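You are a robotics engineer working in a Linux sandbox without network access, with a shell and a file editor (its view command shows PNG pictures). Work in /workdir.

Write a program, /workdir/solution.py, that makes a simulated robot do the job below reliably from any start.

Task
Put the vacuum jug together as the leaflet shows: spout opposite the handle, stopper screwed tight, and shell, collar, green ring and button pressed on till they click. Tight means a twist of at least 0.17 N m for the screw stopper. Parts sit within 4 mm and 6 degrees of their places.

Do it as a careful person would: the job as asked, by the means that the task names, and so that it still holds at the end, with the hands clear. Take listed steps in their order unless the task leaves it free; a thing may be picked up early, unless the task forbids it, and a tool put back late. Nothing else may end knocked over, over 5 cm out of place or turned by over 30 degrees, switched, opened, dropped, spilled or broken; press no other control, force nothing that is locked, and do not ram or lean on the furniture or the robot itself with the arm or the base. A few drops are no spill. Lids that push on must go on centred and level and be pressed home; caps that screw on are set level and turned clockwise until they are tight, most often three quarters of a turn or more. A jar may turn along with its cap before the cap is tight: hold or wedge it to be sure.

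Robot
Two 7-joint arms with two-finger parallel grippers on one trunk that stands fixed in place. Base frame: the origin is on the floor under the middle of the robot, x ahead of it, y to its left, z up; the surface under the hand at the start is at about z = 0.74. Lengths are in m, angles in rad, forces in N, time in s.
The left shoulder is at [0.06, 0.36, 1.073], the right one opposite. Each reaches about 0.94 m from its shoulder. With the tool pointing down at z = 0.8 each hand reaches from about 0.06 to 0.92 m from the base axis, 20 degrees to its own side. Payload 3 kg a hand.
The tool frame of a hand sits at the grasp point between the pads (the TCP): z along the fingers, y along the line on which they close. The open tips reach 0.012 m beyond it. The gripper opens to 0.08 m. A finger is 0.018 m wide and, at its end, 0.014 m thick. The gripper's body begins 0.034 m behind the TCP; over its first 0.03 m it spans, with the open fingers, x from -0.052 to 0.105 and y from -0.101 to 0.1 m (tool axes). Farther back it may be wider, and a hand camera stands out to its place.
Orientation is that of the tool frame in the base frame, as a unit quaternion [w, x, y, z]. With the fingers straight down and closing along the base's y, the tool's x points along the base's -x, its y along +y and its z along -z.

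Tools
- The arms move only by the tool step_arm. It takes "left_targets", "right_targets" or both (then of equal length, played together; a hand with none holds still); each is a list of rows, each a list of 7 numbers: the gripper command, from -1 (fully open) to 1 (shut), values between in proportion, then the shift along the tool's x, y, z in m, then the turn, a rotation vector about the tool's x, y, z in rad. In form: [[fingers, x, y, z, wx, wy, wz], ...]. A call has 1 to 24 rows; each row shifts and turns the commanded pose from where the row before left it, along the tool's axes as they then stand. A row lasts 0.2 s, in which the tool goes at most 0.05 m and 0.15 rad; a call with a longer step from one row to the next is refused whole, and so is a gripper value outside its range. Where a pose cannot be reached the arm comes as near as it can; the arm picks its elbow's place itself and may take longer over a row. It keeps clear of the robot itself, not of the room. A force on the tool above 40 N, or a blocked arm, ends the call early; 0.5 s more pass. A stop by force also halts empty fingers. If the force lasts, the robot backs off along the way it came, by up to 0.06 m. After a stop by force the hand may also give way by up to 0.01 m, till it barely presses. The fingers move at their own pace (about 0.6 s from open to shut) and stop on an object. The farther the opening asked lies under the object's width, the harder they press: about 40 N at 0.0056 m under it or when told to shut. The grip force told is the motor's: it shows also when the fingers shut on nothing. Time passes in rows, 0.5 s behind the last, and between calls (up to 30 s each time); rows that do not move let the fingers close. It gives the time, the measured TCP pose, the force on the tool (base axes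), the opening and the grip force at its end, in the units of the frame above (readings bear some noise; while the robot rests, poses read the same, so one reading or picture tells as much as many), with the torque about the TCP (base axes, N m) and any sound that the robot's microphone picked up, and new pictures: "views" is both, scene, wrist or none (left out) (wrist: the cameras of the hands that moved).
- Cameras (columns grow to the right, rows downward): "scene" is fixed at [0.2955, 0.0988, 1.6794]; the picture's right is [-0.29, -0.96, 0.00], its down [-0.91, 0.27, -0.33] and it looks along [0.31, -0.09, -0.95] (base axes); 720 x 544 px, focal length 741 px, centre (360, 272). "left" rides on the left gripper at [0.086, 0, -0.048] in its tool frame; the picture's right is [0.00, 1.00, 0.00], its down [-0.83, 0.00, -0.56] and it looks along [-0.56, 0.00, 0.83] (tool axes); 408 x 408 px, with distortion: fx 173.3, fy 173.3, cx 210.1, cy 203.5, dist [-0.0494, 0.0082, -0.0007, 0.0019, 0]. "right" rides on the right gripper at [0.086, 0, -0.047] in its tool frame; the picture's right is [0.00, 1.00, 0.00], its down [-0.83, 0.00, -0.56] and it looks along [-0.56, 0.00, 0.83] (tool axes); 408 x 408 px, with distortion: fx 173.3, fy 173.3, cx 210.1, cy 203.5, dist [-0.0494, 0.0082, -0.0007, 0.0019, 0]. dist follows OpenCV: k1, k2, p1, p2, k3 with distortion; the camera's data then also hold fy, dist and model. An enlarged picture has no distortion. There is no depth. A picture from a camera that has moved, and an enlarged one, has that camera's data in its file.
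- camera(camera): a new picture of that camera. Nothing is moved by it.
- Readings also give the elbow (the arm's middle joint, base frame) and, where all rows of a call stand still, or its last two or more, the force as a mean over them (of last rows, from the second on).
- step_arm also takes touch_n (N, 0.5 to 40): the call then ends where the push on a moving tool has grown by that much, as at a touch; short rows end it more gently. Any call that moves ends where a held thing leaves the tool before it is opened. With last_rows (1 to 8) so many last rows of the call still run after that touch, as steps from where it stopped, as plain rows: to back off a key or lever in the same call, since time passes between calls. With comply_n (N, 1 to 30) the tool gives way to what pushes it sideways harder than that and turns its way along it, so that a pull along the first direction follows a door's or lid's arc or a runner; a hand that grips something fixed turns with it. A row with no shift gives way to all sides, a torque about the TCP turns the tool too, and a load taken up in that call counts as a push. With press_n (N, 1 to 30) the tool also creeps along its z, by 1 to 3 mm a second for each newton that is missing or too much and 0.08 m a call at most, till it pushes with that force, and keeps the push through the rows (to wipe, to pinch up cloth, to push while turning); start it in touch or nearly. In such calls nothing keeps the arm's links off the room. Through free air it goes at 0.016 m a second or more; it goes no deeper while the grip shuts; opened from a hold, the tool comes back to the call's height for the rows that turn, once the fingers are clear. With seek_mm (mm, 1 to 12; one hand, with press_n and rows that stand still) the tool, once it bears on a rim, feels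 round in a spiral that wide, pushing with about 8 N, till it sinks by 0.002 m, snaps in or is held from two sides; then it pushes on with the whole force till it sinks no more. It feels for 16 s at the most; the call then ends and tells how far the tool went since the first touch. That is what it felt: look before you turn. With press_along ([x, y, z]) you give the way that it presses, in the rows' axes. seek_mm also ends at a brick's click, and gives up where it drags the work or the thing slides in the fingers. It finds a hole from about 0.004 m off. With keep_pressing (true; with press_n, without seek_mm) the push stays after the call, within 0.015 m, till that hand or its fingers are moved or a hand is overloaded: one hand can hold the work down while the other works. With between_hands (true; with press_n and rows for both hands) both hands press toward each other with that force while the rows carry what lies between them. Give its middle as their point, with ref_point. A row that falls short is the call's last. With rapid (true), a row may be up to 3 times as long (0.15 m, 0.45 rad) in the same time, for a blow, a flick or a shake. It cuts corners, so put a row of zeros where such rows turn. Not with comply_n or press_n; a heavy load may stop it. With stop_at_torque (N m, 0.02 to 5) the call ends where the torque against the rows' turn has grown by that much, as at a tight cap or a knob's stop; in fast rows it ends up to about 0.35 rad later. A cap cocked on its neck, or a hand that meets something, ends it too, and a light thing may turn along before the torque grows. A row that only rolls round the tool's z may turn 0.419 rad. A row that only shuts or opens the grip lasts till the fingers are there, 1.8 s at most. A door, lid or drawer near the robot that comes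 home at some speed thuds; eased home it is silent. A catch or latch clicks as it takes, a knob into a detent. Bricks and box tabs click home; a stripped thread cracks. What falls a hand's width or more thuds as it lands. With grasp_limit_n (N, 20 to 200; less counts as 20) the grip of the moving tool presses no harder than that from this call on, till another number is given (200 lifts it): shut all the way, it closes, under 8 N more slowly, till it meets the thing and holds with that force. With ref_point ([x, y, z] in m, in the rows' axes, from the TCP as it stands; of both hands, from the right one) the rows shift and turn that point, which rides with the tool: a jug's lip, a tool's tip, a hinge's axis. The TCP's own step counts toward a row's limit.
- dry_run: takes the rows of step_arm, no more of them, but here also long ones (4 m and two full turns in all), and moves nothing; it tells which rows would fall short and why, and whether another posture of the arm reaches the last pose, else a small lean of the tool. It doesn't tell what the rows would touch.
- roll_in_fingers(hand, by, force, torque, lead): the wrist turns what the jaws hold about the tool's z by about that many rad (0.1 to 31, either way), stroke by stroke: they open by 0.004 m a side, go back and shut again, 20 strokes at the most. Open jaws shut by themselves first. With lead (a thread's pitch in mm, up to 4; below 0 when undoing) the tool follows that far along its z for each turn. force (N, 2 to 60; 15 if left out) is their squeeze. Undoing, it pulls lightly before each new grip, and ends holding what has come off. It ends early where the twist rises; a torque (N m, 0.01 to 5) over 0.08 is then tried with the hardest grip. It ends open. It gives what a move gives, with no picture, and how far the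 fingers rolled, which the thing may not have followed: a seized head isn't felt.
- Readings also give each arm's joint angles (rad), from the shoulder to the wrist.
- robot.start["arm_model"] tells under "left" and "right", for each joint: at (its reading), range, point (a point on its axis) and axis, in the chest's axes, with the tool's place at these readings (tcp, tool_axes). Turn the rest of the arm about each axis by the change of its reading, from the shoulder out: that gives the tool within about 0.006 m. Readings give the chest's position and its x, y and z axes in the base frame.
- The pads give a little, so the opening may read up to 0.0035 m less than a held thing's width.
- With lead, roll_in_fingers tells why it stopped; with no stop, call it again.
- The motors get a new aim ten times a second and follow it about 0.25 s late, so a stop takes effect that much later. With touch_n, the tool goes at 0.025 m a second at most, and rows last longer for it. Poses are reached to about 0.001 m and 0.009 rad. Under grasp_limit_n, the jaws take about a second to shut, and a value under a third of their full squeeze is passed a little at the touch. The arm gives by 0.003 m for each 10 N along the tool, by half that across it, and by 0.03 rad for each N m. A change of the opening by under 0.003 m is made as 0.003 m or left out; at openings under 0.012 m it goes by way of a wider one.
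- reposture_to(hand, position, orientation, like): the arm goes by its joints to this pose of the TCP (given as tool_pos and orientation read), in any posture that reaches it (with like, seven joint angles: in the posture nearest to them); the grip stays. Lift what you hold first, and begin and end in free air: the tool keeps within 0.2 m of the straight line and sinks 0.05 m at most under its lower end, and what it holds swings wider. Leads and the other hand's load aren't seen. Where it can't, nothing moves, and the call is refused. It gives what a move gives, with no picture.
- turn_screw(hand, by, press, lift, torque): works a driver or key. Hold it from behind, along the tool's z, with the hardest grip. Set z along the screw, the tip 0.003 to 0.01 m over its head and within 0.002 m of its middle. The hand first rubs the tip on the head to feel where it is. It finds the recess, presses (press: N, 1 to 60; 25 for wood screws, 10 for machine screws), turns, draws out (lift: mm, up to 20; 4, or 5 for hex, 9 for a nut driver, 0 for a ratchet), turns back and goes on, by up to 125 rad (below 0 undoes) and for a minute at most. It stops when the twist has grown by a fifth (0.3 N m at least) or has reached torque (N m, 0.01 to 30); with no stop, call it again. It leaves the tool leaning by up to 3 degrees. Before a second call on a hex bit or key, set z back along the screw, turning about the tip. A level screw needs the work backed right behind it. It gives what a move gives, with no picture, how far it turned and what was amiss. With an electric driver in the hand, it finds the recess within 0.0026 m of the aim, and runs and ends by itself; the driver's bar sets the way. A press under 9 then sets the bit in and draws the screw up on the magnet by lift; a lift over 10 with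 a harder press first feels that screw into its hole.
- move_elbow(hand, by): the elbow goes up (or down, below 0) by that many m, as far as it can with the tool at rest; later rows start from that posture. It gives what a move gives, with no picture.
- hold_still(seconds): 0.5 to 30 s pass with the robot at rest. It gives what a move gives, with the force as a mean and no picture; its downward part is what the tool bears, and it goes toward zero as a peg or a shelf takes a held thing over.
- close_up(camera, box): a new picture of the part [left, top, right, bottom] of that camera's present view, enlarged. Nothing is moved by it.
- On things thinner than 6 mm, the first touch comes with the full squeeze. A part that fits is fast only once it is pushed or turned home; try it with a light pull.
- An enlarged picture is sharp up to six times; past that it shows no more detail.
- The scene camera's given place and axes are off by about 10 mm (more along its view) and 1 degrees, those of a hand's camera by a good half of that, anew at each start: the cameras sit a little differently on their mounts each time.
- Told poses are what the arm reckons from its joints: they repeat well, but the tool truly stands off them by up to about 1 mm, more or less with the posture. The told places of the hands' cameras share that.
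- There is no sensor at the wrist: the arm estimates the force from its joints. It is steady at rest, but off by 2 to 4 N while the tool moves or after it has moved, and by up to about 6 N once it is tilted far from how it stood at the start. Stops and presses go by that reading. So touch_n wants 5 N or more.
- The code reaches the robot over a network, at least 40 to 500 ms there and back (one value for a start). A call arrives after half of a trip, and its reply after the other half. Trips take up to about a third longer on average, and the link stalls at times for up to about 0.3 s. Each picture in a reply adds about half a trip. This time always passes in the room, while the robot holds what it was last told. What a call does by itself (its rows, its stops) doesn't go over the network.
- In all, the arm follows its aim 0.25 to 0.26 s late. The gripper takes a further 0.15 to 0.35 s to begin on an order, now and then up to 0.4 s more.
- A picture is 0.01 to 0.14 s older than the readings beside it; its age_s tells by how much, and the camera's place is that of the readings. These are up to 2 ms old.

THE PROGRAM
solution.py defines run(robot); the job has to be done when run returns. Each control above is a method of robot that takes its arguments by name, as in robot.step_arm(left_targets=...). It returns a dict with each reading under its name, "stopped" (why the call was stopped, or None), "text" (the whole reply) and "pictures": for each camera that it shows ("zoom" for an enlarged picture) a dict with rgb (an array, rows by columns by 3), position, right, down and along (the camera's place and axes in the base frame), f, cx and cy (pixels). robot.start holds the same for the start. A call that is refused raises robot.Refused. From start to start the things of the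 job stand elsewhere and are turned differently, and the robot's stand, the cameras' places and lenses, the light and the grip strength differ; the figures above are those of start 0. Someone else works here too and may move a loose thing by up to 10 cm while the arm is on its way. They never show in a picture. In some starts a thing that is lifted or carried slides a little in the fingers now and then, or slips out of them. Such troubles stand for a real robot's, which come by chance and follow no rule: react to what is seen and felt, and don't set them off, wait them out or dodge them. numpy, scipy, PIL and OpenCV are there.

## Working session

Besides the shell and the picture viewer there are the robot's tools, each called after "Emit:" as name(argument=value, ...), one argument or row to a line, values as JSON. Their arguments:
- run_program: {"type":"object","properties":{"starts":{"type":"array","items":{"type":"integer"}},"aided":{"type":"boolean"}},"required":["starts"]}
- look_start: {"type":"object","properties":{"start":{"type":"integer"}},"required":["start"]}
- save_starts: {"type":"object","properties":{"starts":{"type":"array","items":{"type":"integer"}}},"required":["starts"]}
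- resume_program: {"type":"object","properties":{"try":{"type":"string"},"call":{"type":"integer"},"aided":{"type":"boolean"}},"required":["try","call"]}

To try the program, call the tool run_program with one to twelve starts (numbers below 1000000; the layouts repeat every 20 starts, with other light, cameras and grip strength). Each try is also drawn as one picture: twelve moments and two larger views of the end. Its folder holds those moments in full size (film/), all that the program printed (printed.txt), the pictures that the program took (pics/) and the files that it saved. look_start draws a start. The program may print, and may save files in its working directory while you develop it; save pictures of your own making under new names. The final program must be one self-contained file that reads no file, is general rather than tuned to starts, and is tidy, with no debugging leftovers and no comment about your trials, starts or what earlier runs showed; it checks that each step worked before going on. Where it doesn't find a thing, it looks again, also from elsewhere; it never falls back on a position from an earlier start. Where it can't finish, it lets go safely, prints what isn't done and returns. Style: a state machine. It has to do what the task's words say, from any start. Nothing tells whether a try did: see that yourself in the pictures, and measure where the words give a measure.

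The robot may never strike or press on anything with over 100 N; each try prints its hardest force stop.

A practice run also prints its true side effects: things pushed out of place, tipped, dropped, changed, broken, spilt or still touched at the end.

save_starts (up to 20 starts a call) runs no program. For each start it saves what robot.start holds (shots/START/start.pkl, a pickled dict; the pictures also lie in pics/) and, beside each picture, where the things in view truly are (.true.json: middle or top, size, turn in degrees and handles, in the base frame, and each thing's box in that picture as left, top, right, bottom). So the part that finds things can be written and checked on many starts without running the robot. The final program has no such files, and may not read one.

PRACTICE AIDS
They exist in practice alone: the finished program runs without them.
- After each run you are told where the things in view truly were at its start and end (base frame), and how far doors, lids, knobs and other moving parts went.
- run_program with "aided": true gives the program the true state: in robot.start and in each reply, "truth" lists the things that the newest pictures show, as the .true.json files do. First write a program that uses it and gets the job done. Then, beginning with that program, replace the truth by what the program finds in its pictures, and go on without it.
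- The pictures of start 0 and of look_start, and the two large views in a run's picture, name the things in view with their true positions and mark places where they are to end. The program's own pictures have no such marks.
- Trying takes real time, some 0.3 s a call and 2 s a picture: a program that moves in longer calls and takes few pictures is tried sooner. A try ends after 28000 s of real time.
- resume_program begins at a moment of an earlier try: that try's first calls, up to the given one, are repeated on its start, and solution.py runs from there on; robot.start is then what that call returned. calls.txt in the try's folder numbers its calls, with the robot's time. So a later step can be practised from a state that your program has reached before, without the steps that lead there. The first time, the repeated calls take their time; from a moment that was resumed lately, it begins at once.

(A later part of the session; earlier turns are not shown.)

```bash
cd /workdir; cat src/e_room.py src/f_find.py
```

```text
# ---------------------------------------------------------------- keeping clear

HAND_BOXES = [([-0.053, -0.102, -0.16], [0.053, 0.102, -0.034]), ([0.0, -0.035, -0.12], [0.106, 0.035, -0.033])]
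WRIST_RADIUS = 0.065
PLATE_OFFSET = 0.08
CAMERA_OFFSET = 0.086
AMPLE = 0.03


def distance_to_segment(points, a, b):
    share = np.clip((points - a) @ (b - a) / ((b - a) @ (b - a)), 0, 1)
    return np.linalg.norm(points - a - share[:, None] * (b - a), axis=1).min()


def clearance(arm, tool, opening, obstacles, load=None, stray=0.0):
    """The least gap between the arm at this pose and the obstacles (points); none if it touches the table.

    load: the points of a held part, in the tool's frame. stray: how far the forearm may be off its course.
    """
    boxes = HAND_BOXES + [([-0.01, -opening / 2 - 0.017, -0.012], [0.01, opening / 2 + 0.017, 0.012]),
                          ([-0.011, -opening / 2 - 0.028, -0.034], [0.011, opening / 2 + 0.028, -0.012])]
    if load is not None:
        boxes.append((load.min(0), load.max(0)))
    low, high = np.array(boxes).transpose(1, 0, 2)
    middles, halves = (low + high) / 2, (high - low) / 2
    if (tool.place(middles[:2])[:, 2] - halves[:2] @ np.abs(tool.R[2])).min() < TABLE_Z + 2 * MM:
        return 0.0
    gap, local = AMPLE, tool.local(obstacles)
    local = local[np.all((local > low.min(0) - AMPLE) & (local < high.max(0) + AMPLE), axis=1)]
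    if len(local):
        gap = min(gap, np.linalg.norm(np.maximum(np.abs(local[:, None] - middles) - halves, 0), axis=2).min())
    elbow, wrist, _ = arm.posture(tool)
    root = tool.p - arm.HAND * tool.axis
    plate = wrist + arm.sign * PLATE_OFFSET * unit(np.cross(wrist - arm.shoulder, UP))
    tall = obstacles[obstacles[:, 2] > min(root[2], wrist[2]) - WRIST_RADIUS - stray - AMPLE]
    if len(tall):
        links = [(root, wrist), (wrist, elbow), (plate, (plate + elbow) / 2)]
        gap = min(gap, *(distance_to_segment(tall, a, b) - WRIST_RADIUS - stray for a, b in links))
    return float(gap)


def descent_clearance(arm, tool, opening, obstacles, load=None):
    """The least gap on the way down to this pose; below zero if it is out of reach."""
    if not (arm.reaches(tool) and arm.reaches(tool.raised(np.clip(1.1 - tool.p[2], 0, 0.1)))):
        return -1.0
    gap = AMPLE
    for lift in (0.0, 0.03, 0.07, 0.12, 0.18):
        if gap > 0:
            gap = min(gap, clearance(arm, tool.raised(lift), opening, obstacles, load))
    return gap


def roomiest(arm, tools, opening, obstacles, load, enough):
    """The handiest of these tool poses that has enough room, else the one with the most; and its gap.

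    Poses come first from which the camera can be brought over the same spot.
    """
    def awkwardness(tool):
        overhead = Pose(tool.p - CAMERA_OFFSET * tool.R[:, 0] + 0.05 * UP, tool.R)
        return abs(arm.posture(tool)[2] + 0.3) + 10 * (not arm.reaches(overhead))

    best, best_gap = None, 0.0
    for tool in sorted(tools, key=awkwardness):
        gap = descent_clearance(arm, tool, opening, obstacles, load)
        if gap > best_gap:
            best, best_gap = tool, gap
        if gap >= enough:
            break
    return best, best_gap


def vantage(arm, point, yaw, obstacles, back, height):
    """A free tool pose that has the camera so far behind a point and at least so high over it, or None."""
    R = tool_down(point, yaw).R
    for lift in np.arange(height, max(height + 0.1, 0.42), 0.02):
        tool = Pose(point - back * heading(yaw) + lift * UP - R @ arm.camera.mount.p, R)
        if descent_clearance(arm, tool, arm.spread, obstacles, arm.load) > 0.015:
            return tool
    return None


def route(arm, goal, obstacles):
    """The lowest way up and across to over the goal that keeps well clear of everything."""
    best, best_gap, load = None, 0.0, arm.load
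    stray = min(0.2 * apart(arm.pose.p, goal.p), 0.04)
    for height in np.arange(min(arm.pose.p[2], goal.p[2]), 1.3, 0.03):
        first, last = (pose.raised(max(height - pose.p[2], 0)) for pose in (arm.pose, goal))
        across = arm.sweep(first, last)
        if not all(arm.reaches(pose, strictly=False) for pose in across):
            continue
        gap = min(clearance(arm, pose, arm.spread, obstacles, load, stray) for pose in [first, *across])
        if load is not None:
            gap = min(gap, *(pose.place(load)[:, 2].min() - TABLE_Z for pose in [first, *across]))
        if gap > best_gap + 0.002:
            best, best_gap = [first, *across], gap
        if best_gap >= 0.018:
            break
    if best is None:
        arm.barred.append(goal)
        raise Trouble(f"there is no free way for the {arm.side} arm")
    return best

# ---------------------------------------------------------------- finding things

WORKPLACE = np.array([[0.2, -0.54], [0.86, 0.42]])
HUES = {"cushion": (21, 9), "seal": (211, 16), "ring": (128, 32), "button": (3, 9)}
SEARCH_ORDER = ["seal", "ring", "button", "cushion", "shell", "liner", "collar", "stopper", "basket"]
HANDLE_ROLL = 2.06

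# How a part may lie: the tilts of its axis, each with how far from its base the pads then take it.
TIPPED = {
    "liner": {1.571: 0.154},
    "shell": {1.571: 0.16},
    "seal": {np.pi: 0.0055},
    "collar": {1.571: 0.026, np.pi: 0.016},
    "basket": {1.459: 0.068},
    "stopper": {1.571: 0.027, 1.232: 0.027, np.pi: 0.025},
    "ring": {np.pi: 0.0025},
    "button": {1.0: 0.014, 1.571: 0.014, np.pi: 0.013},
}


def resting(name, middle, yaw, tilt):
    """A part on the table with its axis tilted toward yaw."""
    R = turn_z(yaw) @ turn([0, tilt, 0])
    return on_table(name, Pose(middle - R @ SHAPES[name].middle, R))


def cells(area, size):
    """The middles of the squares that cover an area of the table, in rows and columns."""
    x, y = np.meshgrid(*(np.arange(low + size / 2, high + size / 2 - 1e-6, size) for low, high in area.T), indexing="ij")
    return np.stack([x, y, np.full_like(x, TABLE_Z)], -1)


def best_views(views, point, count):
    """The nearest views that show this point."""
    shown = [view for view in views if view.clear[view.index(view.project(point))]]
    return sorted(shown, key=lambda view: np.linalg.norm(view.pose.p - point))[:count]


def scan(views, shape, poses_at, area, size, step):
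    """The shape's best match in each square of the area, the likeliest first."""
    found = []
    for middle in cells(area, size).reshape(-1, 3):
        near = best_views(views, middle, 4)
        if near:
            found.append(best_match(near, shape, poses_at(middle), grid(step, [size / 2, size / 2, 0]), step))
    return [pose for pose, _ in sorted(found, key=lambda match: -match[1])]


def colour_share(views, name, pose):
    """How much of the part's top has the part's colour; for a grey part, how much has no colour."""
    shape = SHAPES[name]
    top = circle(shape.radius - 4 * MM, shape.height - MM, 5 * MM)[0]
    shares = []
    for view in views:
        hsv, seen = view.colours(pose.place(top))
        hue, slack = HUES.get(name, (0, 0))
        right = (np.abs((hsv[:, 0] - hue + 180) % 360 - 180) < slack) & (hsv[:, 1] > 0.2) if slack else hsv[:, 1] < 0.45
        shares += right[seen].tolist()
    return np.mean(shares) if shares else 0.0


def find_leaflet(views):
    area = np.array([[0.5, -0.4], [1.1, 0.4]])
    found = scan(views, LEAFLET, lambda p: [upright(p, yaw) for yaw in np.arange(-0.6, 0.61, 0.06)], area, 0.2, 0.01)
    poses = [pose.turned(by) for pose in found[:3] for by in (-0.03, 0, 0.03)]
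    return best_match(views, LEAFLET, poses, grid(0.005, [0.015, 0.015, 0]), 0.006)[0]


def find_part(views, name, taken, area=WORKPLACE, step=4 * MM, base=0.0, may_lie=False):
    """The likeliest pose of a part in the area, or None.

    taken: points that other things take up. base: how high over the table the part stands.
    """
    whole, body = SHAPES[name], SHAPES[name].round_part()
    searches = [scan(views, body, lambda p: [upright(p + base * UP)], area, 15 * step, step)]
    for tilt in [tilt for tilt in TIPPED.get(name, ()) if may_lie and tilt < 3][:1]:
        coarse = max(body.span / 8, 5 * MM)
        searches.append(scan(views, body, lambda p: [resting(name, p, yaw, tilt) for yaw in angles(24)], area, 0.17, coarse))
    rated = []
    for found in searches:
        enough = len(rated) + 12
        for pose in found:
            middle, lies = pose.place(body.middle), pose.stance == LYING
            near = best_views(views, middle, 5)
            if len(rated) == enough:
                break
            if not near or np.hypot(*(taken - middle).T[:2]).min() < 0.8 * body.radius or colour_share(near, name, pose) < 0.3:
                continue
            shape = whole if lies and name == "shell" else body
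            if lies:
                poses = [resting(name, middle, bearing(pose.axis) + by, pose.tilt).turned(roll)
                         for by in np.arange(-0.15, 0.16, 0.05) for roll in (HANDLE_ROLL, -HANDLE_ROLL)]
                pose, _ = best_match(near, shape, poses, grid(0.003, [0.012, 0.012, 0]), 0.003)
            pose, quality = fit(near, shape, pose, doubt(step, 0, 0, 0.03 * lies), Pose(middle))
            shown = agreement(near, body, pose, np.zeros((1, 3)), 0.7 * step, 3)[0]
            rated.append(((quality + shown) / 2 * min(1, len(near) / 2), pose))
    score, pose = max(rated, key=lambda match: match[0], default=(0, None))
    if score < 0.3:
        return None
    if whole.rods and pose.stance == STANDING:
        pose, _ = turned_to_fit(best_views(views, pose.place(body.middle), 5), whole, pose, np.pi)
    return pose


def find_stance(views, name, middle):
    """How a part stands or lies near this point, by enlarged views; and how well that fits them."""
    body, rated = SHAPES[name].round_part(), []
    for tilt in (0.0, *TIPPED[name]):
        lies = 0 < tilt < 3
        at, yaw = middle, 0.0
        for step, reach, turns in ((2.5 * MM, 0.018, angles(36)), (MM, 0.003, np.arange(-0.12, 0.13, 0.03))):
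            poses = [resting(name, at, yaw + by, tilt) for by in (turns if lies else [0.0])]
            pose, _ = best_match(views, body, poses, grid(step, [reach, reach, 0]), step, 10)
            at, yaw = pose.place(body.middle), bearing(pose.axis)
        pose, _ = fit(views, body, pose, doubt(MM, 0, 0, 0.03 * lies), Pose(at))
        qualities = [fit([view], body, home_in([view], body, pose, [2 * MM, 2 * MM, 0]),
                         doubt(0.5 * MM, 0.5 * MM, 0.01, 0.01), Pose(at))[1] for view in views]
        rated.append((pose, np.mean(qualities)))
    pose, quality = max(rated, key=lambda match: match[1])
    return turned_to_fit(views, SHAPES[name], pose, np.pi)[0] if SHAPES[name].rods else pose, quality


class TableMap:
    """Where the table is bare, and where things stand on it that are no part of the job."""
    AREA = np.array([[0.1, -0.85], [1.1, 0.6]])
    CELL = 0.005
    SLICE, TALLEST = 0.085, 0.175

    def __init__(self, views, parts, known):
        """The views must hide the known things, whose points are given."""
        self.cells = cells(self.AREA, self.CELL)
        among = np.vstack([line(a.p, b.p, 0.01) for a, b in itertools.combinations(parts, 2)])
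        among[:, 2] = TABLE_Z
        plain = [self.like_table(view, among) for view in views]
        beside_known = cKDTree(known[:, :2]).query(self.cells[..., :2], distance_upper_bound=0.015)[0] < 1
        bare, seen = self.votes(views, plain, 0.0)
        table = max(self.patches((bare > seen / 3) | beside_known, 13), key=np.sum)
        rows, cols = (np.flatnonzero(table.sum(axis) > 40) for axis in (1, 0))
        self.outline = self.cells[rows[[0, -1]], cols[[0, -1]], :2]
        whole = cv2.morphologyEx(table.astype(np.uint8), cv2.MORPH_CLOSE, np.ones((5, 5), np.uint8))
        self.room = np.minimum(cv2.distanceTransform(whole, cv2.DIST_L2, 3) * self.CELL, self.margin(self.cells))
        bare, seen = self.votes(views, plain, self.SLICE)
        self.foreign = np.zeros((0, 3))
        for patch in self.patches((bare == 0) & (seen >= 2) & ~beside_known & (self.margin(self.cells) > 0.12), 4):
            if patch.sum() > 300:
                solid = cv2.erode(cv2.dilate(patch.astype(np.uint8), np.ones((11, 11))), np.ones((9, 9)))
                wall = self.cells[solid > cv2.erode(solid, np.ones((3, 3)))][::2]
                roof = self.cells[::3, ::3][solid[::3, ::3] > 0] + self.TALLEST * UP
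                self.foreign = np.vstack([self.foreign, roof, *(wall + z * UP for z in np.linspace(0.03, self.TALLEST, 8))])

    @staticmethod
    def patches(mask, least_width):
        wide = cv2.morphologyEx(mask.astype(np.uint8), cv2.MORPH_OPEN, np.ones((least_width,) * 2, np.uint8))
        count, labels = cv2.connectedComponents(wide)
        return [labels == label for label in range(1, count)]

    @staticmethod
    def like_table(view, among):
        at = view.index(view.project(among))
        samples = view.tone[at][view.clear[at] > 0]
        if len(samples) < 50:
            return None
        ratio = np.log(view.tone / np.median(samples, axis=0))
        light = ratio.mean(2)
        tint = np.abs(ratio - light[..., None]).max(2)
        rough = np.linalg.norm(np.concatenate(view.slopes(), 2), axis=2)
        return (tint < 0.035) & (np.abs(light + 0.05) < 0.3) & (cv2.blur(rough, (3, 3)) < 2.5 * view.faint)

    def votes(self, views, plain, height):
        """For each cell: how many views show the table behind it, and how many show it at all."""
        bare = seen = 0
        for view, mask in zip(views, plain):
            if mask is not None:
                at = view.index(view.project(self.cells + height * UP))
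                bare, seen = bare + (mask[at] & view.clear[at]), seen + view.clear[at]
        return bare, seen

    def margin(self, points):
        """How far inside the table's edge the points lie."""
        return np.minimum(points[..., :2] - self.outline[0], self.outline[1] - points[..., :2]).min(-1)
```

```bash
cd /workdir; cat src/g_plan.py
```

```text
# ---------------------------------------------------------------- planning

# The leaflet's steps in their order.
#   onto:    the part of the jug that this one is aimed at
#   seat:    the height of its base in the finished jug
#   rest:    how far above the seat the hand stops before it presses, screws or lets go
#   entry:   how far above the seat it first meets the jug
#   grasp:   the height of the tool's centre over its base while it is held
#   side:    how far beside its axis that is; the seal is taken by its wall, so that it stays round
#   width:   its width there
#   squeeze: the grip's force (N)
#   pusher:  for a part that clicks, the opening at which the fingertips bear on it from above
Step = namedtuple("Step", "onto seat rest entry grasp side width squeeze pusher")
STEPS = {
    "cushion": Step("foot", 0.005, 0.0, 0.006, 0.019, 0.0, 0.0432, 20, None),
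    "liner": Step("foot", 0.021, 0.0, 0.013, 0.157, 0.0, 0.044, 40, None),
    "shell": Step("liner", 0.016, 0.001, 0.018, 0.1675, 0.0, 0.052, 200, 0.056),
    "seal": Step("liner", 0.179, 0.0, 0.006, 0.0185, 0.018, 0.0132, 20, None),
    "collar": Step("seal", 0.170, 0.001, 0.023, 0.036, 0.0, 0.06, 200, 0.04),
    "basket": Step("collar", 0.143, 0.0035, 0.075, 0.086, 0.0, 0.008, 20, None),
    "stopper": Step("collar", 0.198, 0.006, 0.028, 0.034, 0.0, 0.0512, 200, None),
    "ring": Step("stopper", 0.234, 0.001, 0.008, 0.0145, 0.0, 0.047, 200, 0.03),
    "button": Step("ring", 0.233, 0.001, 0.009, 0.0245, 0.0, 0.028, 200, 0.0),
}
LEANS = (0.0, -0.2, -0.33, -0.42, -0.48, -0.6, -0.7)
TIGHT, SAFE, ROOMY = 0.002, 0.007, 0.016
PAD = 0.006

# One arm takes a part, holds it so (its pose in the tool's frame) and brings it to the target:
# to its seat in the jug, to a free spot, or along the table to where it can be picked up.
Move = namedtuple("Move", "kind name arm hold target gap")
FIT, ASIDE, DRAG = "fit", "aside", "drag"


def seat_height(name):
    return STEPS[name].seat if name in STEPS else 0.0


def approach_opening(name, pose):
    return STEPS[name].width + (0.018 if pose.tilt > 1 else 0.009 if STEPS[name].side else 0.012)


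def grasps(name, pose, lean):
    """The tool poses at which a part can be gripped. A lying shell is taken by its neck, from the side."""
    if pose.tilt > 1:
        tools = [tool_down(pose.place([0, 0, 0.1545 + 0.009 * np.cos(slant) + 0.012 * np.sin(slant)]),
                           bearing(pose.axis) + (side < 0) * np.pi, side * slant)
                 for slant in (0.8, 0.55, 1.05) for side in (1, -1)]
        return [pose.turned(roll) @ pose.inverse() @ tool for roll in {lean, -lean} for tool in tools]
    if name == "collar":
        yaws = pose.yaw + np.add.outer([0, -0.35, 0.35, -0.7, 0.7], [np.pi, 0]).ravel()
    elif name == "shell":
        yaws = pose.yaw + np.outer([1.57, 2.0, 1.1, 2.5, 3.0], [1, -1]).ravel()
    else:
        yaws = angles(36)
    step, cloud = STEPS[name], pose.place(SHAPES[name].cloud)
    pads = pose.place(max(step.grasp - PAD, 2.5 * MM + PAD * np.cos(lean) + 0.009 * np.sin(abs(lean))) * UP)
    tools = [tool_down(pads, yaw, lean) @ Pose([0, side, -PAD]) for yaw in yaws for side in {step.side, -step.side}]
    return [tool for tool in tools if ((cloud - tool.p) @ tool.axis).min() > -0.032]


def pins(name, pose):
    """The tool poses at which the fingertips can pin a part to the table and drag it, and their opening."""
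    if pose.tilt > 1:
        return [tool_down(pose.place(0.06 * UP) + 0.047 * UP, bearing(pose.axis) + flip, lean)
                for lean in (0.0, 0.15, -0.15, 0.3, -0.3) for flip in (0, np.pi)], Arm.WIDEST
    return [tool_down(top(name, pose) + 0.012 * UP, yaw) for yaw in angles(36) if name == "collar"], STEPS[name].pusher


def any_way_round(point):
    return [upright(point, yaw) for yaw in angles(18)]


class World:
    """What stands where, and which move comes next. A part that is held or lost has no pose."""

    def __init__(self, arms):
        self.arms = arms
        self.parts = {}
        self.fitted = ["foot"]
        self.fixtures = np.zeros((0, 3))
        self.table = None
        self.margin = SAFE

    @property
    def to_do(self):
        return [name for name in STEPS if name not in self.fitted]

    def obstacles(self, *without):
        return np.vstack([self.fixtures, *(pose.place(SHAPES[name].cloud)
                                           for name, pose in self.parts.items() if name not in without)])

    def place_jug(self, point, yaw=None):
        """Notes where the jug's axis is, and perhaps where its spout points."""
        yaw = self.parts.get("shell", Pose()).yaw if yaw is None else yaw
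        for name in self.fitted:
            self.parts[name] = upright([point[0], point[1], TABLE_Z + seat_height(name)], yaw)

    def spout_yaw(self):
        """Where the spout is to point. The handle is kept away from what is still to be picked up."""
        if "shell" in self.fitted:
            return self.parts["shell"].yaw
        around = cKDTree(self.obstacles("foot", "cushion", "liner", "shell")[:, :2])
        return max(angles(24), key=lambda yaw: around.query((self.parts["foot"].p - 0.1 * heading(yaw))[:2])[0])

    def seats(self, name):
        point = self.parts["foot"].p + STEPS[name].seat * UP
        return [upright(point, self.spout_yaw())] if SHAPES[name].rods else any_way_round(point)

    def spots(self, name):
        """Free places on the table for a part, the best first."""
        shape, jug = SHAPES[name], self.parts["foot"].p
        origin = self.parts[name].place(shape.middle) if name in self.parts else jug
        spots = self.table.cells[::4, ::4][self.table.room[::4, ::4] > shape.radius + 0.05]
        free = cKDTree(self.obstacles(name)[:, :2]).query(spots[:, :2])[0] - shape.radius
        from_jug, carried = (np.hypot(*(spots - point).T[:2]) for point in (jug, origin))
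        merit = np.minimum(free, 0.1) + np.minimum(from_jug - shape.radius, 0.17) - 0.1 * (from_jug + carried)
        spots = spots[np.argsort(-merit)[:np.sum(free > 0.03)]]
        for _ in range(12):
            if len(spots):
                yield spots[0]
                spots = spots[np.hypot(*(spots - spots[0]).T[:2]) > 0.07]

    def placing(self, kind, name, arm, hold, targets, enough):
        """The move that sets a held part at the best of the targets."""
        obstacles = self.obstacles(name, *self.fitted * (kind == FIT))
        tools = [target @ hold.inverse() for target in targets]
        tool, gap = roomiest(arm, tools, STEPS[name].width + 0.008, obstacles, hold.place(SHAPES[name].cloud), enough)
        return Move(kind, name, arm, hold, tool and tool @ hold, gap)

    def picks(self, name, lean, enough):
        """The ways (arm, hold, gap) to pick a part up, those of the nearer arm first."""
        pose = self.parts[name]
        obstacles = self.obstacles(name, *self.fitted * (apart(pose.p, self.parts["foot"].p) < 0.02))
        tools = grasps(name, pose, lean)
        for arm in sorted(self.arms, key=lambda arm: apart(arm.shoulder, pose.p)):
            for choice in [[tool] for tool in tools] if SHAPES[name].rods else [tools]:
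                tool, gap = roomiest(arm, choice, approach_opening(name, pose), obstacles, None, enough)
                if gap >= self.margin:
                    yield arm, tool.inverse() @ pose, gap

    def transfer(self, kind, name, picks, targets, enough):
        """The roomiest move from one of the picks to one of the targets, or None."""
        best = None
        for arm, hold, gap in picks:
            if best is None or gap > best.gap:
                move = self.placing(kind, name, arm, hold, targets, min(gap, enough))
                if move.gap >= self.margin and (best is None or move.gap > best.gap):
                    best = move._replace(gap=min(gap, move.gap))
            if best and best.gap >= enough:
                break
        return best

    def lifts(self, name):
        """The ways to pick a part up only to set it down again; the hand leans if it must."""
        return next(filter(None, (list(self.picks(name, lean, ROOMY)) for lean in LEANS)), [])

    def relocations(self, name):
        lifts = self.lifts(name)
        for spot in self.spots(name) if lifts else ():
            move = self.transfer(ASIDE, name, lifts, any_way_round(spot), ROOMY)
            if move:
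                yield move

    def drags(self, name):
        """The moves that slide and turn a part on the table till it can be picked up, even if it lags behind."""
        pose, cloud, obstacles = self.parts[name], SHAPES[name].cloud, self.obstacles(name)
        tools, opening = pins(name, pose)
        starts = [(arm, tool) for tool in tools for arm in self.arms
                  if descent_clearance(arm, tool, opening, obstacles) >= self.margin]
        around, edge = cKDTree(obstacles[:, :2]), min(self.table.margin(pose.place(cloud)).min(), 0.02) - 0.01
        slides = [np.zeros(3), *(0.07 * heading(way) for way in angles(8))]
        for spin, slide in itertools.product((0.0, 0.7, -0.7, 1.1, -1.1, 1.5, -1.5) * bool(starts), slides):
            pivot = Pose(tools[0].p)
            stages = [Pose(pivot.p + share * slide, turn_z(share * spin)) @ pivot.inverse() for share in (0.35, 0.7, 1)]
            swept = np.vstack([(stage @ pose).place(cloud[::3]) for stage in stages])
            if (around.query(swept[:, :2], distance_upper_bound=0.012)[0].min() < 1 or self.table.margin(swept).min() < edge
                    or not all(any(self.after(name, stage @ pose).picks(name, 0.0, SAFE)) for stage in stages[1:])):
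                continue
            for arm, tool in starts:
                if all(descent_clearance(arm, stage @ tool, opening, obstacles) >= self.margin for stage in stages):
                    yield Move(DRAG, name, arm, tool.inverse() @ pose, stages[-1] @ pose, self.margin)
                    break

    def advance(self, name, enough):
        """The move that fits a part, or that stands it up so that it can be fitted; else None."""
        if self.parts[name].tilt < 1:
            return self.transfer(FIT, name, self.picks(name, 0.0, enough), self.seats(name), enough)
        moves = itertools.islice(self.relocations(name), 4)
        return next((move for move in moves if self.after(name, move.target).advance(name, self.margin)), None)

    def after(self, name, pose, fitted=False):
        world = copy.copy(self)
        world.parts, world.fitted = {**self.parts, name: pose}, self.fitted + [name] * fitted
        return world

    def hindrances(self):
        """The steps to come that lack room: 1 if the part can be lifted now, 2 if it can be dragged, else 3."""
        world, found = self, {}
        for name in self.to_do:
            if not world.advance(name, self.margin):
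                found[name] = 1 if self.lifts(name) else 2 if any(self.drags(name)) else 3
            world = world.after(name, world.seats(name)[0], True)
        return found

    def remedy(self, movable):
        """A move that makes room for the steps to come, or None."""
        hindrances = self.hindrances()
        for hindered in hindrances:
            def distance(name):
                return min(apart(self.parts[name].place(SHAPES[name].middle), self.parts[other].p)
                           + 0.05 * (other == "foot") for other in (hindered, "foot"))

            nearest = sorted(movable, key=lambda name: (name != hindered, distance(name)))[:4]
            for moves in [*map(self.relocations, nearest), self.drags(hindered)]:
                for move in itertools.islice(moves, 3):
                    if sum(self.after(move.name, move.target).hindrances().values()) < sum(hindrances.values()):
                        return move
        return None

    def next_move(self):
        for margin in (SAFE, TIGHT):
            self.margin = margin
            move = self.advance(self.to_do[0], ROOMY)
            move = self.remedy(self.to_do[1:] if move else self.to_do) or move
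            if move:
                return move
        raise Trouble(f"there is no room to get at the {self.to_do[0]}")
```

```bash
cd /workdir; sed -n 1,420p src/h_job.py
```

```text
# ---------------------------------------------------------------- the job

SURVEY_STATIONS = [(0.36, 0.28, -0.05), (0.59, 0.28, 0.3), (0.59, 0.05, 0.3), (0.36, 0.05, -0.05)]
CALIBRATION_STATIONS = [(1.6, 0.086, 0.21), (1.2, 0.22, 0.21), (0.2, 0.0, 0.21), (0.2, 0.086, 0.42), (0.0, 0.2, 0.36),
                        (0.0, 0.28, 0.21), (-1.2, 0.22, 0.21), (-2.9, 0.086, 0.21), (-2.9, 0.0, 0.33)]
JUG_BODIES = ("foot", "liner", "shell")
SHELL_BORE_Z = 0.151
FAINT, PLAIN, CLEAR, CERTAIN = 0.22, 0.35, 0.45, 0.75
LIGHT_PRESS = 7
MOST_TROUBLES, MOST_TIME = 14, 1450


class Job:
    """The state machine. A state is a method that returns the next state.

    survey -> calibrate -> locate -> choose -> approach -> drag -> survey
                                                        -> pick -> carry
    carry -> set_aside -> choose
          -> aim -> (sleeve) -> insert -> press, release or screw and release -> inspect -> choose
    Trouble in any state leads to recover, and the last state is finish.
    """

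    def __init__(self, robot):
        self.robot = robot
        self.arms = [Arm(robot, "left"), Arm(robot, "right")]
        self.world = World(self.arms)
        self.views = []
        self.move = None
        self.unchecked = None
        self.jug_lost = False
        self.troubles = 0
        self.setbacks = 0
        self.latched_before = 0
        self.twists = []
        self.doubts = []

    def run(self):
        state = self.survey
        while state:
            try:
                state = state()
            except (Trouble, self.robot.Refused) as trouble:
                print(f"{state.__name__}: {trouble}")
                self.troubles += 1
                state = self.recover if state != self.finish else None
        if self.latched < sum(STEPS[name].pusher is not None for name in self.world.fitted[1:]):
            self.doubts.append("a joint was not heard to click, or has come open")
        for name in self.world.to_do:
            print(f"Not done: the {name} is not fitted.")
        for reason in self.doubts:
            print(f"Not sure: {reason}.")
        if not self.world.to_do and not self.doubts:
            print("The jug is put together.")

    @property
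    def latched(self):
        """How many joints have clicked and not come open again, by what was heard."""
        return sum(arm.heard["snap"] - arm.heard["pop"] for arm in self.arms)

    @property
    def spent(self):
        return self.troubles > MOST_TROUBLES or self.arm.time > MOST_TIME

    # ------------------------------------------------------------ moving and measuring

    def travel(self, goal):
        """Goes up, across and down to the goal, and comes down only with the elbow where the plans have it."""
        arm, obstacles = self.arm, self.world.obstacles()
        way = route(arm, goal, obstacles)
        if apart(arm.pose.p, goal.p) < 0.11 and np.linalg.norm(goal.R - arm.pose.R) < 0.5:
            return arm.move(*way, goal)
        arm.move(*way)
        if not arm.raise_elbow():
            free_air = Pose(arm.shoulder + 0.45 * heading(bearing(goal.p - arm.shoulder)), goal.R).at_height(1.23)
            arm.move(*route(arm, free_air, obstacles), free_air)
            arm.unwind()
            way = route(arm, goal, obstacles)
            arm.move(*way)
            arm.raise_elbow()
        if way[-1].p[2] > goal.p[2] + MM:
            arm.move(goal)

    def rehearse(self, tool):
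        """Whether the arm can come down to this pose; if not, the pose is barred from later plans."""
        arm = self.arm
        if arm.can_follow([*route(arm, tool.raised(0.1), self.world.obstacles()), tool.raised(0.1), tool]):
            return True
        arm.barred.append(tool)
        if len(arm.barred) > 20:
            raise Trouble(f"the {arm.side} arm does not reach as it was planned")
        return False

    def park(self, arm):
        goal = tool_down([0.45, 0.6 * arm.sign, 1.2], 0.5 * arm.sign)
        if apart(arm.pose.p, goal.p) > 0.03:
            self.arm = arm
            self.travel(goal)

    def use(self, arm):
        self.park(self.arms[arm is self.arms[0]])
        self.arm = arm

    def overhead(self, point, tool):
        """Where the camera looks straight down on a point, with the hand turned as the tool is."""
        for back in (0.0, CAMERA_OFFSET / 2, CAMERA_OFFSET):
            found = vantage(self.arm, point, facing(tool), self.world.obstacles(), back, 0.1)
            if found:
                return found
        return tool.raised(0.15)

    def measure(self, shape, guess, tools, reach, freedom):
        """Looks at a shape from each of the tool poses. Gives its pose, or None if it is not there."""
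        self.views = []
        for tool in tools:
            self.travel(tool)
            self.views.append(self.arm.hide_part(self.arm.look_at(shape, guess, max(reach))))
            pose = home_in(self.views, shape, guess, reach)
            pose, _ = fit(self.views, shape, pose, freedom, Pose(pose.place(shape.middle)))
            for view in self.views:
                starts = pose, home_in([view], shape, pose, [2 * MM, 2 * MM, 0])
                if all(fit([view], shape, start, doubt(0.3 * MM, 0.3 * MM))[1] < PLAIN for start in starts):
                    return None
        return pose

    def measure_yaw(self, name, pose):
        """Looks at the handle or the spout, if need be from high above. Gives the pose turned to match."""
        arm, shape, yaw = self.arm, POINTERS[name], facing(self.arm.pose)
        found = [turned_to_fit([arm.look_at(shape, pose, 0.015)], shape, pose, 0.3)]
        for (back, height), swing in itertools.product([(0.025, 0.22), (0.045, 0.15)], (0.0, 0.8, -0.8, 1.8, -1.8)):
            if found[-1][1] >= CLEAR or len(found) > 4:
                break
            tool = vantage(arm, top(name, pose), yaw + swing, self.world.obstacles(), back, height)
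            if tool:
                self.travel(tool)
                turned, _ = turned_to_fit([arm.look_at(CLOSE[name], pose, 0.07)], shape, pose, np.pi)
                found.append(turned_to_fit([arm.look_at(shape, turned, 0.015)], shape, turned, 0.1))
        turned, quality = max(found, key=lambda match: match[1])
        if quality < PLAIN:
            raise Trouble(f"it is not to be seen how the {name} is turned")
        return turned

    def measure_hold(self):
        """Looks how the part sits in the fingers, since it may have slid. Tells whether that could be seen."""
        arm = self.arm
        if arm.part == "shell" and arm.hold.axis[2] > -0.99:
            return self.measure_swing()
        shape = CLOSE[arm.part]
        view = arm.look_at(SHAPES["collar"] if arm.part == "collar" else shape, arm.part_pose, 4 * MM)
        sideways = arm.part != "cushion"
        tilt = sideways and shape.height < 0.1
        pose = home_in([view], shape, arm.part_pose, [0, 2 * MM * sideways, 5 * MM], arm.pose.R)
        pose, quality = fit([view], shape, pose, [0, MM * sideways, MM, 0.01 * tilt, 0.02 * tilt, 0],
                            Pose(pose.place(shape.middle), arm.pose.R))
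        if quality < CLEAR and tilt:
            other = self.swung(view, shape, 0.0)
            pose, quality = other if other[1] >= CERTAIN else (pose, quality)
        if quality < FAINT and sideways:
            return False
        if arm.part == "collar":
            turned, quality = turned_to_fit([view], SHAPES["collar"], pose, 0.1)
            pose = turned if quality >= CLEAR else pose
        arm.hold = arm.pose.inverse() @ pose
        return arm.part != "shell" or self.measure_skirt()

    def measure_skirt(self):
        """Finds from its lower end how the upright shell hangs."""
        arm = self.arm
        view = arm.look_at(SKIRT, arm.part_pose, 8 * MM)
        pose = arm.part_pose
        neck = Pose(top("shell", pose))
        skirt, _ = fit([view], SKIRT, home_in([view], SKIRT, pose, [8 * MM, 8 * MM, 0]), doubt(MM, 0))
        pose = neck @ Pose(R=turn_between(pose.axis, neck.p - skirt.p)) @ neck.inverse() @ pose
        pose, quality = fit([view], SKIRT, pose, doubt(0, 0, 0.005), neck)
        if quality >= PLAIN:
            arm.hold, self.views = arm.pose.inverse() @ pose, [view]
        return quality >= PLAIN

    def measure_swing(self):
        """Finds how far the shell, held at a slant, has swung toward plumb between the pads."""
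        arm, shape = self.arm, SHAPES["shell"]
        axis, up = arm.hold.axis, arm.pose.R[2]
        plumb = wrap(np.arctan2(up[0], up[2]) - np.arctan2(axis[0], axis[2]))
        pose, quality = self.swung(arm.look_at(shape, arm.part_pose, 0.05), shape, plumb)
        if quality >= PLAIN:
            arm.hold = arm.pose.inverse() @ pose
        return quality >= PLAIN

    def swung(self, view, shape, likely):
        """Fits the held part to the view, supposing that it has slid and swung between the pads."""
        arm, hinge = self.arm, Pose([0, 0, PAD])
        poses = [arm.pose @ hinge @ Pose(R=turn([0, swing, 0])) @ hinge.inverse() @ arm.hold
                 for swing in np.arange(min(likely, 0) - 0.15, max(likely, 0) + 0.16, 0.03)]
        pose, _ = best_match([view], shape, poses, grid(MM, [4 * MM, 2 * MM, 5 * MM]) @ arm.pose.R.T, MM, 8)
        return fit([view], shape, pose, [2 * MM, MM, 2 * MM, 0.03, 0.03, 0.02], arm.pose)

    def check_hold(self):
        if not self.measure_hold():
            raise Trouble(f"the {self.arm.part} does not sit right in the fingers")

    def line_up(self, goal):
        """Brings the held part to the goal, coming at it anew until the arm lands true."""
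        arm = self.arm
        pilot = SHELL_BORE_Z * UP * (arm.part == "shell")
        for attempt in range(8):
            tool = goal @ arm.hold.inverse()
            aside = Pose(tool.p + 3 * MM * unit(np.cross(tool.p - arm.shoulder, UP)) + 4 * MM * UP, tool.R)
            arm.move(aside, tool.raised(4 * MM), tool, step=0.02)
            self.check_hold()
            pose, slack = arm.part_pose, 1 + 0.2 * attempt
            lean = np.linalg.norm(pose.axis - goal.axis) * SHAPES[arm.part].height
            if apart(pose.place(pilot), goal.place(pilot)) < 0.3 * MM * slack and lean < MM * slack:
                return

    def push_home(self, most):
        """Pushes down by small steps until it clicks or the force has grown by most; then eases off."""
        arm, idle = self.arm, self.arm.push
        for _ in range(14):
            if self.latched > self.latched_before or arm.push - idle > most:
                break
            arm.play([arm.row(1.3 * MM * arm.press_way)])
        arm.play([arm.row(-arm.GIVE * max(arm.push - idle - 3, 0) * arm.press_way)])

    def let_go(self):
        arm, name = self.arm, self.move.name
        arm.part = None
        arm.grip(STEPS[name].width + (0.007 if arm.pose.tilt > 3 else 0.018))
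        arm.move(arm.pose @ Pose([0, 0, -0.045]), step=0.02)

    # ------------------------------------------------------------ states: finding things

    def survey(self):
        """Takes pictures of the whole table, from other angles each time."""
        yaw = (0.0, 0.4, -0.4)[self.troubles % 3]
        self.views = []
        for arm in sorted(self.arms, key=lambda arm: arm is not self.arm):
            self.use(arm)
            arm.set_fingers(arm.WIDEST)
            for x, y, pitch in SURVEY_STATIONS:
                self.travel(tool_down([x, y * arm.sign - 0.01, 1.1], yaw, pitch))
                self.views.append(arm.look_around())
        return self.locate if all(arm.camera.calibrated for arm in self.arms) else self.calibrate

    def calibrate(self):
        """Looks at the foot from many sides to learn how each camera sits on its hand."""
        self.world.fixtures = find_leaflet(self.views).place(LEAFLET.cloud)
        foot, shape = find_part(self.views, "foot", self.world.fixtures, step=8 * MM), SHAPES["foot"]
        if foot is None:
            raise Trouble("the foot is not to be seen")
        for arm in sorted(self.arms, key=lambda arm: arm is not self.arm):
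            if arm.camera.calibrated:
                continue
            self.use(arm)
            views, mounts = [], []
            for roll, back, height in CALIBRATION_STATIONS:
                yaw = bearing(foot.p - arm.shoulder) + arm.sign * roll
                tool = vantage(arm, foot.place(shape.height * UP), yaw, self.world.fixtures, back, height)
                if tool:
                    self.travel(tool)
                    views.append(arm.look_at(shape, foot, 0.02))
                    mounts.append(arm.pose.inverse() @ views[-1].told)
            foot, agreeing = calibrate(arm.camera, views, foot) if views else (foot, 0)
            if agreeing < max(3, 0.7 * len(views)):
                arm.camera.fix = Pose()
                raise Trouble("the views of the foot do not agree")
            arm.camera.mount = Pose(np.mean([mount.p for mount in mounts], 0),
                                    Rotation.from_matrix([mount.R for mount in mounts]).mean().as_matrix())
            arm.camera.calibrated = True
        self.world.place_jug(foot.p)
        return self.locate

    def find_jug(self, taken):
        """Looks in the views for the jug round its last place."""
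        world = self.world
        outermost = [name for name in JUG_BODIES if name in world.fitted][-1]
        for name in [self.unchecked] * (self.unchecked in JUG_BODIES) + [outermost]:
            area = world.parts["foot"].p[:2] + [[-0.15], [0.15]]
            pose = find_part(self.views, name, taken, area, base=seat_height(name))
            if pose:
                world.place_jug(pose.p, pose.yaw)
                self.jug_lost = False
                return
        raise Trouble("the jug is not to be seen")

    def locate(self):
        """Finds the leaflet, the loose parts and the free table in the survey's pictures."""
        world, views = self.world, self.views
        leaflet = find_leaflet(views)
        known = [leaflet.place(LEAFLET.cloud)]
        if self.jug_lost:
            self.find_jug(known[0])
        for view in views:
            view.hide(leaflet.place(LEAFLET.hull))
        parts = {}
        for name in world.fitted + [name for name in SEARCH_ORDER if name in world.to_do and name != self.unchecked]:
            pose = world.parts[name] if name in world.fitted else find_part(views, name, np.vstack([*known, world.fixtures]))
            if pose is None:
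                raise Trouble(f"the {name} is not to be seen")
            parts[name] = pose
            known.append(pose.place(SHAPES[name].cloud))
            for view in views:
                view.hide(pose.place(SHAPES[name].hull))
        if world.table is None:
            world.table = TableMap(views, parts.values(), np.vstack(known))
        world.parts, world.fixtures = parts, np.vstack([known[0], world.table.foreign])
        return self.choose

    def seek_jug(self):
        """With a part in the hand, looks from high up for where the jug has gone."""
        arm, world = self.arm, self.world
        jug = world.parts["foot"].p
        height = max(top(name, world.parts[name])[2] for name in world.fitted) - TABLE_Z + 0.16 + SHAPES[arm.part].height
        self.views = []
        for swing, back in ((0.9, 0.0), (0.3, 0.2), (0.0, -0.08), (-0.9, 0.1), (-1.8, 0.0)):
            yaw = bearing(jug - arm.shoulder) + arm.sign * swing + 0.3 * (self.troubles % 2)
            tool = vantage(arm, jug, yaw, world.obstacles(), back, max(height, 0.3))
            if tool:
                self.travel(arm.pose.at_height(max(arm.pose.p[2], tool.p[2])))
                self.travel(tool)
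                self.views.append(arm.hide_part(arm.look_around()))
        self.find_jug(world.obstacles(*world.fitted))
        return self.carry

    # ------------------------------------------------------------ states: moving a part

    def choose(self):
        if self.unchecked:
            return self.inspect
        if not self.world.to_do or self.spent:
            return self.finish
        self.move, self.setbacks = self.world.next_move(), 0
        return self.approach

    def approach(self):
        """Looks at the part from close by, and brings the open fingers over it."""
        world, (kind, name, arm, hold) = self.world, self.move[:4]
        self.use(arm)
        pose = world.parts[name]
        tool = pose @ hold.inverse()
        if not self.rehearse(tool):
            return self.choose
        arm.set_fingers(pins(name, pose)[1] if kind == DRAG else approach_opening(name, pose))
        if pose.tilt > 1:
            seen = self.measure(SHAPES[name], pose, [tool.raised(0.14), tool.raised(0.07)],
                                [0.008, 0.008, 0], doubt(2 * MM, 0, 0, 0.03))
        else:
            seen = self.measure(CLOSE[name], pose, [self.overhead(top(name, pose), tool), tool.raised(0.045)],
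                                [0.008, 0.008, 0.002], doubt(MM, MM))
        if seen is None:
            raise Trouble(f"the {name} is no longer where it was")
        if name == "collar":
            seen = self.measure_yaw(name, seen)
        world.parts[name] = seen
        tool = seen.at_height(pose.p[2]) @ hold.inverse()
        if arm.pose.p[2] > tool.p[2] + 0.08:
            self.travel(tool.raised(0.045))
        arm.move(tool.raised(0.035), step=0.02)
        if arm.descend(arm.pose.p[2] - tool.p[2], 0.005) > (8 * MM if kind == DRAG else 3 * MM):
            arm.barred.append(tool)
            raise Trouble(f"something is in the way over the {name}")
        return self.drag if kind == DRAG else self.pick

    def drag(self):
        """Pins the part with the fingertips and slides it. It may lag behind, so it is looked for anew."""
        arm, move = self.arm, self.move
        goal = (move.target @ move.hold.inverse()).at_height(arm.pose.p[2])
        rows = [arm.row()] * 5 + arm.rows(arm.sweep(arm.pose, goal), 0.008)
        arm.play(rows, press_n=LIGHT_PRESS, press_along=(-UP @ arm.pose.R).tolist())
        self.world.parts[move.name] = move.target
        arm.move(arm.pose.raised(0.07), step=0.02)
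        return self.survey

    def pick(self):
        arm, name, hold = self.arm, self.move.name, self.move.hold
        step, middle = STEPS[name], CLOSE[name].middle
        arm.grip(0, grasp_limit_n=step.squeeze)
        if not (arm.gripping and -0.008 < arm.opening - step.width < 0.002):
            raise Trouble(f"the fingers have missed the {name}")
        pose = self.world.parts.pop(name)
        arm.part, arm.hold = name, arm.pose.inverse() @ pose
        arm.hold.p[1] += hold.place(middle)[1] - arm.hold.place(middle)[1]
        arm.move(arm.pose.raised(0.16 if pose.tilt > 1 else 0.03), step=0.012)
        self.check_hold()
        return self.carry

    def carry(self):
        """Decides, by how the part really sits in the hand, where and how it is to be set down."""
        arm, world, name = self.arm, self.world, self.arm.part
        if self.move.kind == FIT:
            first_choices = [(FIT, world.seats(name), 0.0)]
        else:
            first_choices = [(ASIDE, targets, gap) for target in [self.move.target] if target
                             for targets, gap in (([target], SAFE), (any_way_round(target.p), TIGHT))]
        others = ((ASIDE, any_way_round(spot), TIGHT) for spot in world.spots(name))
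        for kind, targets, least_gap in itertools.chain(first_choices, others):
            move = world.placing(kind, name, arm, arm.hold, targets, ROOMY)
            if move.gap > least_gap:
                if not self.rehearse(move.target @ arm.hold.inverse()):
                    return self.carry
                self.move = move
                return self.aim if kind == FIT else self.set_aside
        raise Trouble(f"there is no place for the {name}")

    def set_aside(self):
        arm, name, target = self.arm, self.move.name, self.move.target
        for _ in range(3):
            self.travel(target.raised(0.03) @ arm.hold.inverse())
            if self.measure_hold() and arm.part_pose.tilt < 0.03:
                break
        arm.move(target.raised(0.012) @ arm.hold.inverse(), step=0.01)
        arm.descend(arm.part_pose.p[2] - TABLE_Z + 3 * MM, 1.5 * MM)
        pose = arm.part_pose
        if pose.p[2] > TABLE_Z + 8 * MM:
            self.world.fixtures = np.vstack([self.world.fixtures, pose.p])
            self.move = self.move._replace(target=None)
            raise Trouble(f"something is in the way under the {name}")
        self.world.parts[name] = upright(pose.p, pose.yaw).at_height(TABLE_Z)
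        self.let_go()
        return self.choose
```

```bash
cd /workdir; sed -n 421,900p src/h_job.py
```

```text
    # ------------------------------------------------------------ states: fitting a part

    def aim(self):
        """Measures, with the hand that holds the part, where the jug stands."""
        arm, world, name, target = self.arm, self.world, self.move.name, self.move.target
        step = STEPS[name]
        tool, onto = target @ arm.hold.inverse(), world.parts[step.onto]
        tools = [self.overhead(top(step.onto, onto), tool)] + [tool.raised(step.entry + 0.02)] * (name != "shell")
        seen = self.measure(FITTED[step.onto], onto, tools, [0.006, 0.006, 0.002], doubt(MM, MM))
        if seen is None:
            self.jug_lost = True
            raise Trouble("the jug is no longer where it was")
        world.place_jug(seen.p)
        if name == "basket":
            views, seal = self.views[:1], seen.raised(STEPS["seal"].seat - STEPS["collar"].seat)
            bore, quality = fit(views, SEAL_BORE, home_in(views, SEAL_BORE, seal, [2 * MM, 2 * MM, 0]), doubt(MM, 0))
            seen = Pose(0.7 * bore.p + 0.3 * seen.p) if quality >= CLEAR else seen
        self.move = self.move._replace(target=Pose(seen.at_height(target.p[2]).p, target.R))
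        return self.sleeve if name == "shell" else self.insert

    def sleeve(self):
        """Lowers the shell over the liner, and aims its neck at the liner's and its skirt at the foot."""
        arm, target, foot = self.arm, self.move.target, self.world.parts["foot"]
        self.travel(target.raised(0.182) @ arm.hold.inverse())
        self.check_hold()
        arm.move(target.raised(0.175) @ arm.hold.inverse())
        if arm.descend(0.13, 0.005) > 3 * MM:
            raise Trouble("the shell does not go over the liner")
        self.check_hold()
        self.views[0].hide(arm.part_pose.place(SHAPES["shell"].hull))
        shape = SHAPES["foot"]
        seen, quality = fit(self.views, shape, home_in(self.views, shape, foot, [3 * MM, 3 * MM, 0]), doubt(MM, 0))
        if quality >= PLAIN:
            base = seen.at_height(target.p[2]).p
            leaning = turn_between(UP, target.place(SHELL_BORE_Z * UP) - base)
            self.move = self.move._replace(target=Pose(base, leaning @ target.R))
        return self.insert

    def insert(self):
        arm, name, target = self.arm, self.move.name, self.move.target
        step = STEPS[name]
        self.latched_before, self.twists = self.latched, []
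        self.line_up(target.raised(step.entry + 3 * MM))
        for feel in (False, True):
            if feel:
                arm.play([arm.row()] * 2, press_n=8, seek_mm=3)
            arm.descend(arm.pose.p[2] - (target.p[2] + step.grasp + step.rest - 2 * MM), 1.5 * MM)
            if arm.part_pose.p[2] - target.p[2] < step.rest + 3 * MM:
                arm.part, self.unchecked, self.setbacks = None, name, 0
                return self.screw if name == "stopper" else self.release if step.pusher is None else self.press
        raise Trouble(f"the {name} does not go in")

    def press(self):
        """Presses the part on till it clicks: in the grip, and if that slips, with the fingertips."""
        arm, name = self.arm, self.move.name
        self.push_home(28)
        self.let_go()
        if self.latched <= self.latched_before:
            arm.grip(STEPS[name].pusher)
            arm.descend(0.06, 1.5 * MM)
            self.push_home(33)
            arm.move(arm.pose.raised(0.04), step=0.02)
        return self.inspect

    def screw(self):
        """Turns the stopper clockwise till the twist rises.

        The hand presses the jug to the table, so that it turns along only at well over the twist asked for.
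        """
        arm, twists = self.arm, self.twists
        grasp = self.world.seats("stopper")[0].raised(0.037)
        first, last = len(twists), len(twists) + (13 if twists else 45)
        for regrip in range(7):
            if regrip or arm.roll_left(1) < 1 or not arm.gripping:
                self.grip_anew(grasp)
            pressing = dict(press_n=LIGHT_PRESS, press_along=arm.press_way.tolist(), keep_pressing=True)
            arm.play([arm.row()] * 5, **pressing)
            done = False
            while not done and arm.gripping and arm.roll_left(1) > 0.3 and arm.pose.p[2] > grasp.p[2] - 5.5 * MM:
                pressing["press_along"] = arm.press_way.tolist()
                arm.play([arm.row(spin=[0, 0, 0.12])] * 3, **pressing)
                twists.append(arm.twist)
                done = len(twists) >= last or self.twist_rise(1) > 0.55 or (len(twists) >= first + 3 and self.twist_rise(3) > 0.2)
            arm.play([arm.row(-arm.GIVE * LIGHT_PRESS * arm.press_way)])
            if done:
                break
        return self.release

    def twist_rise(self, strokes):
        """By how much the twist of the last strokes lies over that of the free turns."""
        return np.mean(self.twists[-strokes:]) - np.median(self.twists[:-3]) if len(self.twists) > 8 else 0.0

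    def grip_anew(self, grasp):
        """Opens the fingers, winds the wrist back and takes the stopper again."""
        arm = self.arm
        arm.grip(0.066)
        start = tool_down(grasp.p, facing(arm.pose))
        if apart(arm.pose.p, grasp.p) > 0.005:
            self.travel(start.raised(0.04))
        back = max(arm.roll_left(-1), 0)
        arm.move(*(start.turned(-by) for by in np.linspace(0, back, 20)))
        arm.settle(start.turned(-back))
        arm.grip(0, grasp_limit_n=200)
        if abs(arm.opening - STEPS["stopper"].width) > 2.5 * MM:
            raise Trouble("the fingers have missed the stopper")

    def release(self):
        self.let_go()
        return self.inspect

    def inspect(self):
        """Checks from two sides that the part sits level and at its height."""
        world, (_, name, arm, hold, target, _) = self.world, self.move
        self.use(arm)
        seat = world.parts[name] = upright(world.seats(name)[0].p, target.yaw)
        tool = seat.turned(0.4 * self.setbacks) @ hold.inverse()
        tool = tool_down(tool.p, facing(arm.pose if name == "stopper" and not self.setbacks else tool))
        seen = self.measure(FITTED[name], seat.raised(3 * MM), [tool.raised(0.045), self.overhead(top(name, seat), tool)],
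                            [0.004, 0.004, 0.007], doubt(MM, MM, 0.03))
        if seen is None:
            self.jug_lost, self.setbacks = True, self.setbacks + 1
            self.unchecked = name if self.setbacks < 2 else None
            raise Trouble(f"the {name} is not to be seen in the jug")
        home = seen.p[2] - seat.p[2] < 2.5 * MM and seen.tilt < 0.07
        if not home and name != "stopper":
            world.parts[name], self.unchecked = upright(seen.p, seat.yaw), None
            self.troubles += 1
            return self.choose
        if name in ("shell", "seal", "collar", "stopper"):
            before = world.parts["shell"]
            shell = world.parts["shell"] = self.measure_yaw("shell", Pose(seen.at_height(before.p[2]).p, before.R))
            world.place_jug(seen.p, shell.yaw)
            if name == "collar" and abs(wrap(self.measure_yaw(name, upright(seen.p, seat.yaw)).yaw - shell.yaw)) > 0.1:
                self.doubts.append("the spout does not seem to be opposite the handle")
            if name == "stopper" and not (home and (abs(wrap(shell.yaw - before.yaw)) > 0.25 or self.twist_rise(1) > 0.55)):
                self.troubles += 1
                return self.finish if self.spent or len(self.twists) > 80 else self.screw
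        world.fitted.append(name)
        world.place_jug(world.parts["foot"].p)
        self.unchecked = None
        return self.choose

    # ------------------------------------------------------------ states: trouble and the end

    def recover(self):
        """Gets the hand clear and takes the job up again. A part that keeps giving trouble is set down first."""
        arm = self.arm
        if self.troubles > MOST_TROUBLES + 3:
            return self.finish
        arm.play([arm.row()] * 3)
        if not arm.part:
            arm.grip(min(arm.opening + 0.008, arm.WIDEST))
        if arm.pose.p[2] < 1.0 + 0.1 * (arm.part == "shell"):
            arm.move(arm.pose.raised(0.2 if arm.part == "shell" else 0.1), step=0.02)
        if arm.part:
            self.setbacks += 1
            if self.move.kind == FIT and (self.setbacks > 2 or self.spent):
                self.move = self.move._replace(kind=ASIDE, target=None)
            return self.seek_jug if self.jug_lost and not self.spent else self.carry
        if self.spent:
            return self.finish
        return self.inspect if self.unchecked and not self.jug_lost else self.survey

    def finish(self):
        """Takes both hands clear. What is still held is lowered till it rests."""
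        arm = self.arm
        if arm.part:
            arm.descend(arm.part_pose.p[2] - TABLE_Z + 3 * MM, 3 * MM)
            self.let_go()
        for arm in sorted(self.arms, key=lambda arm: arm is not self.arm):
            self.park(arm)


def run(robot):
    Job(robot).run()
```

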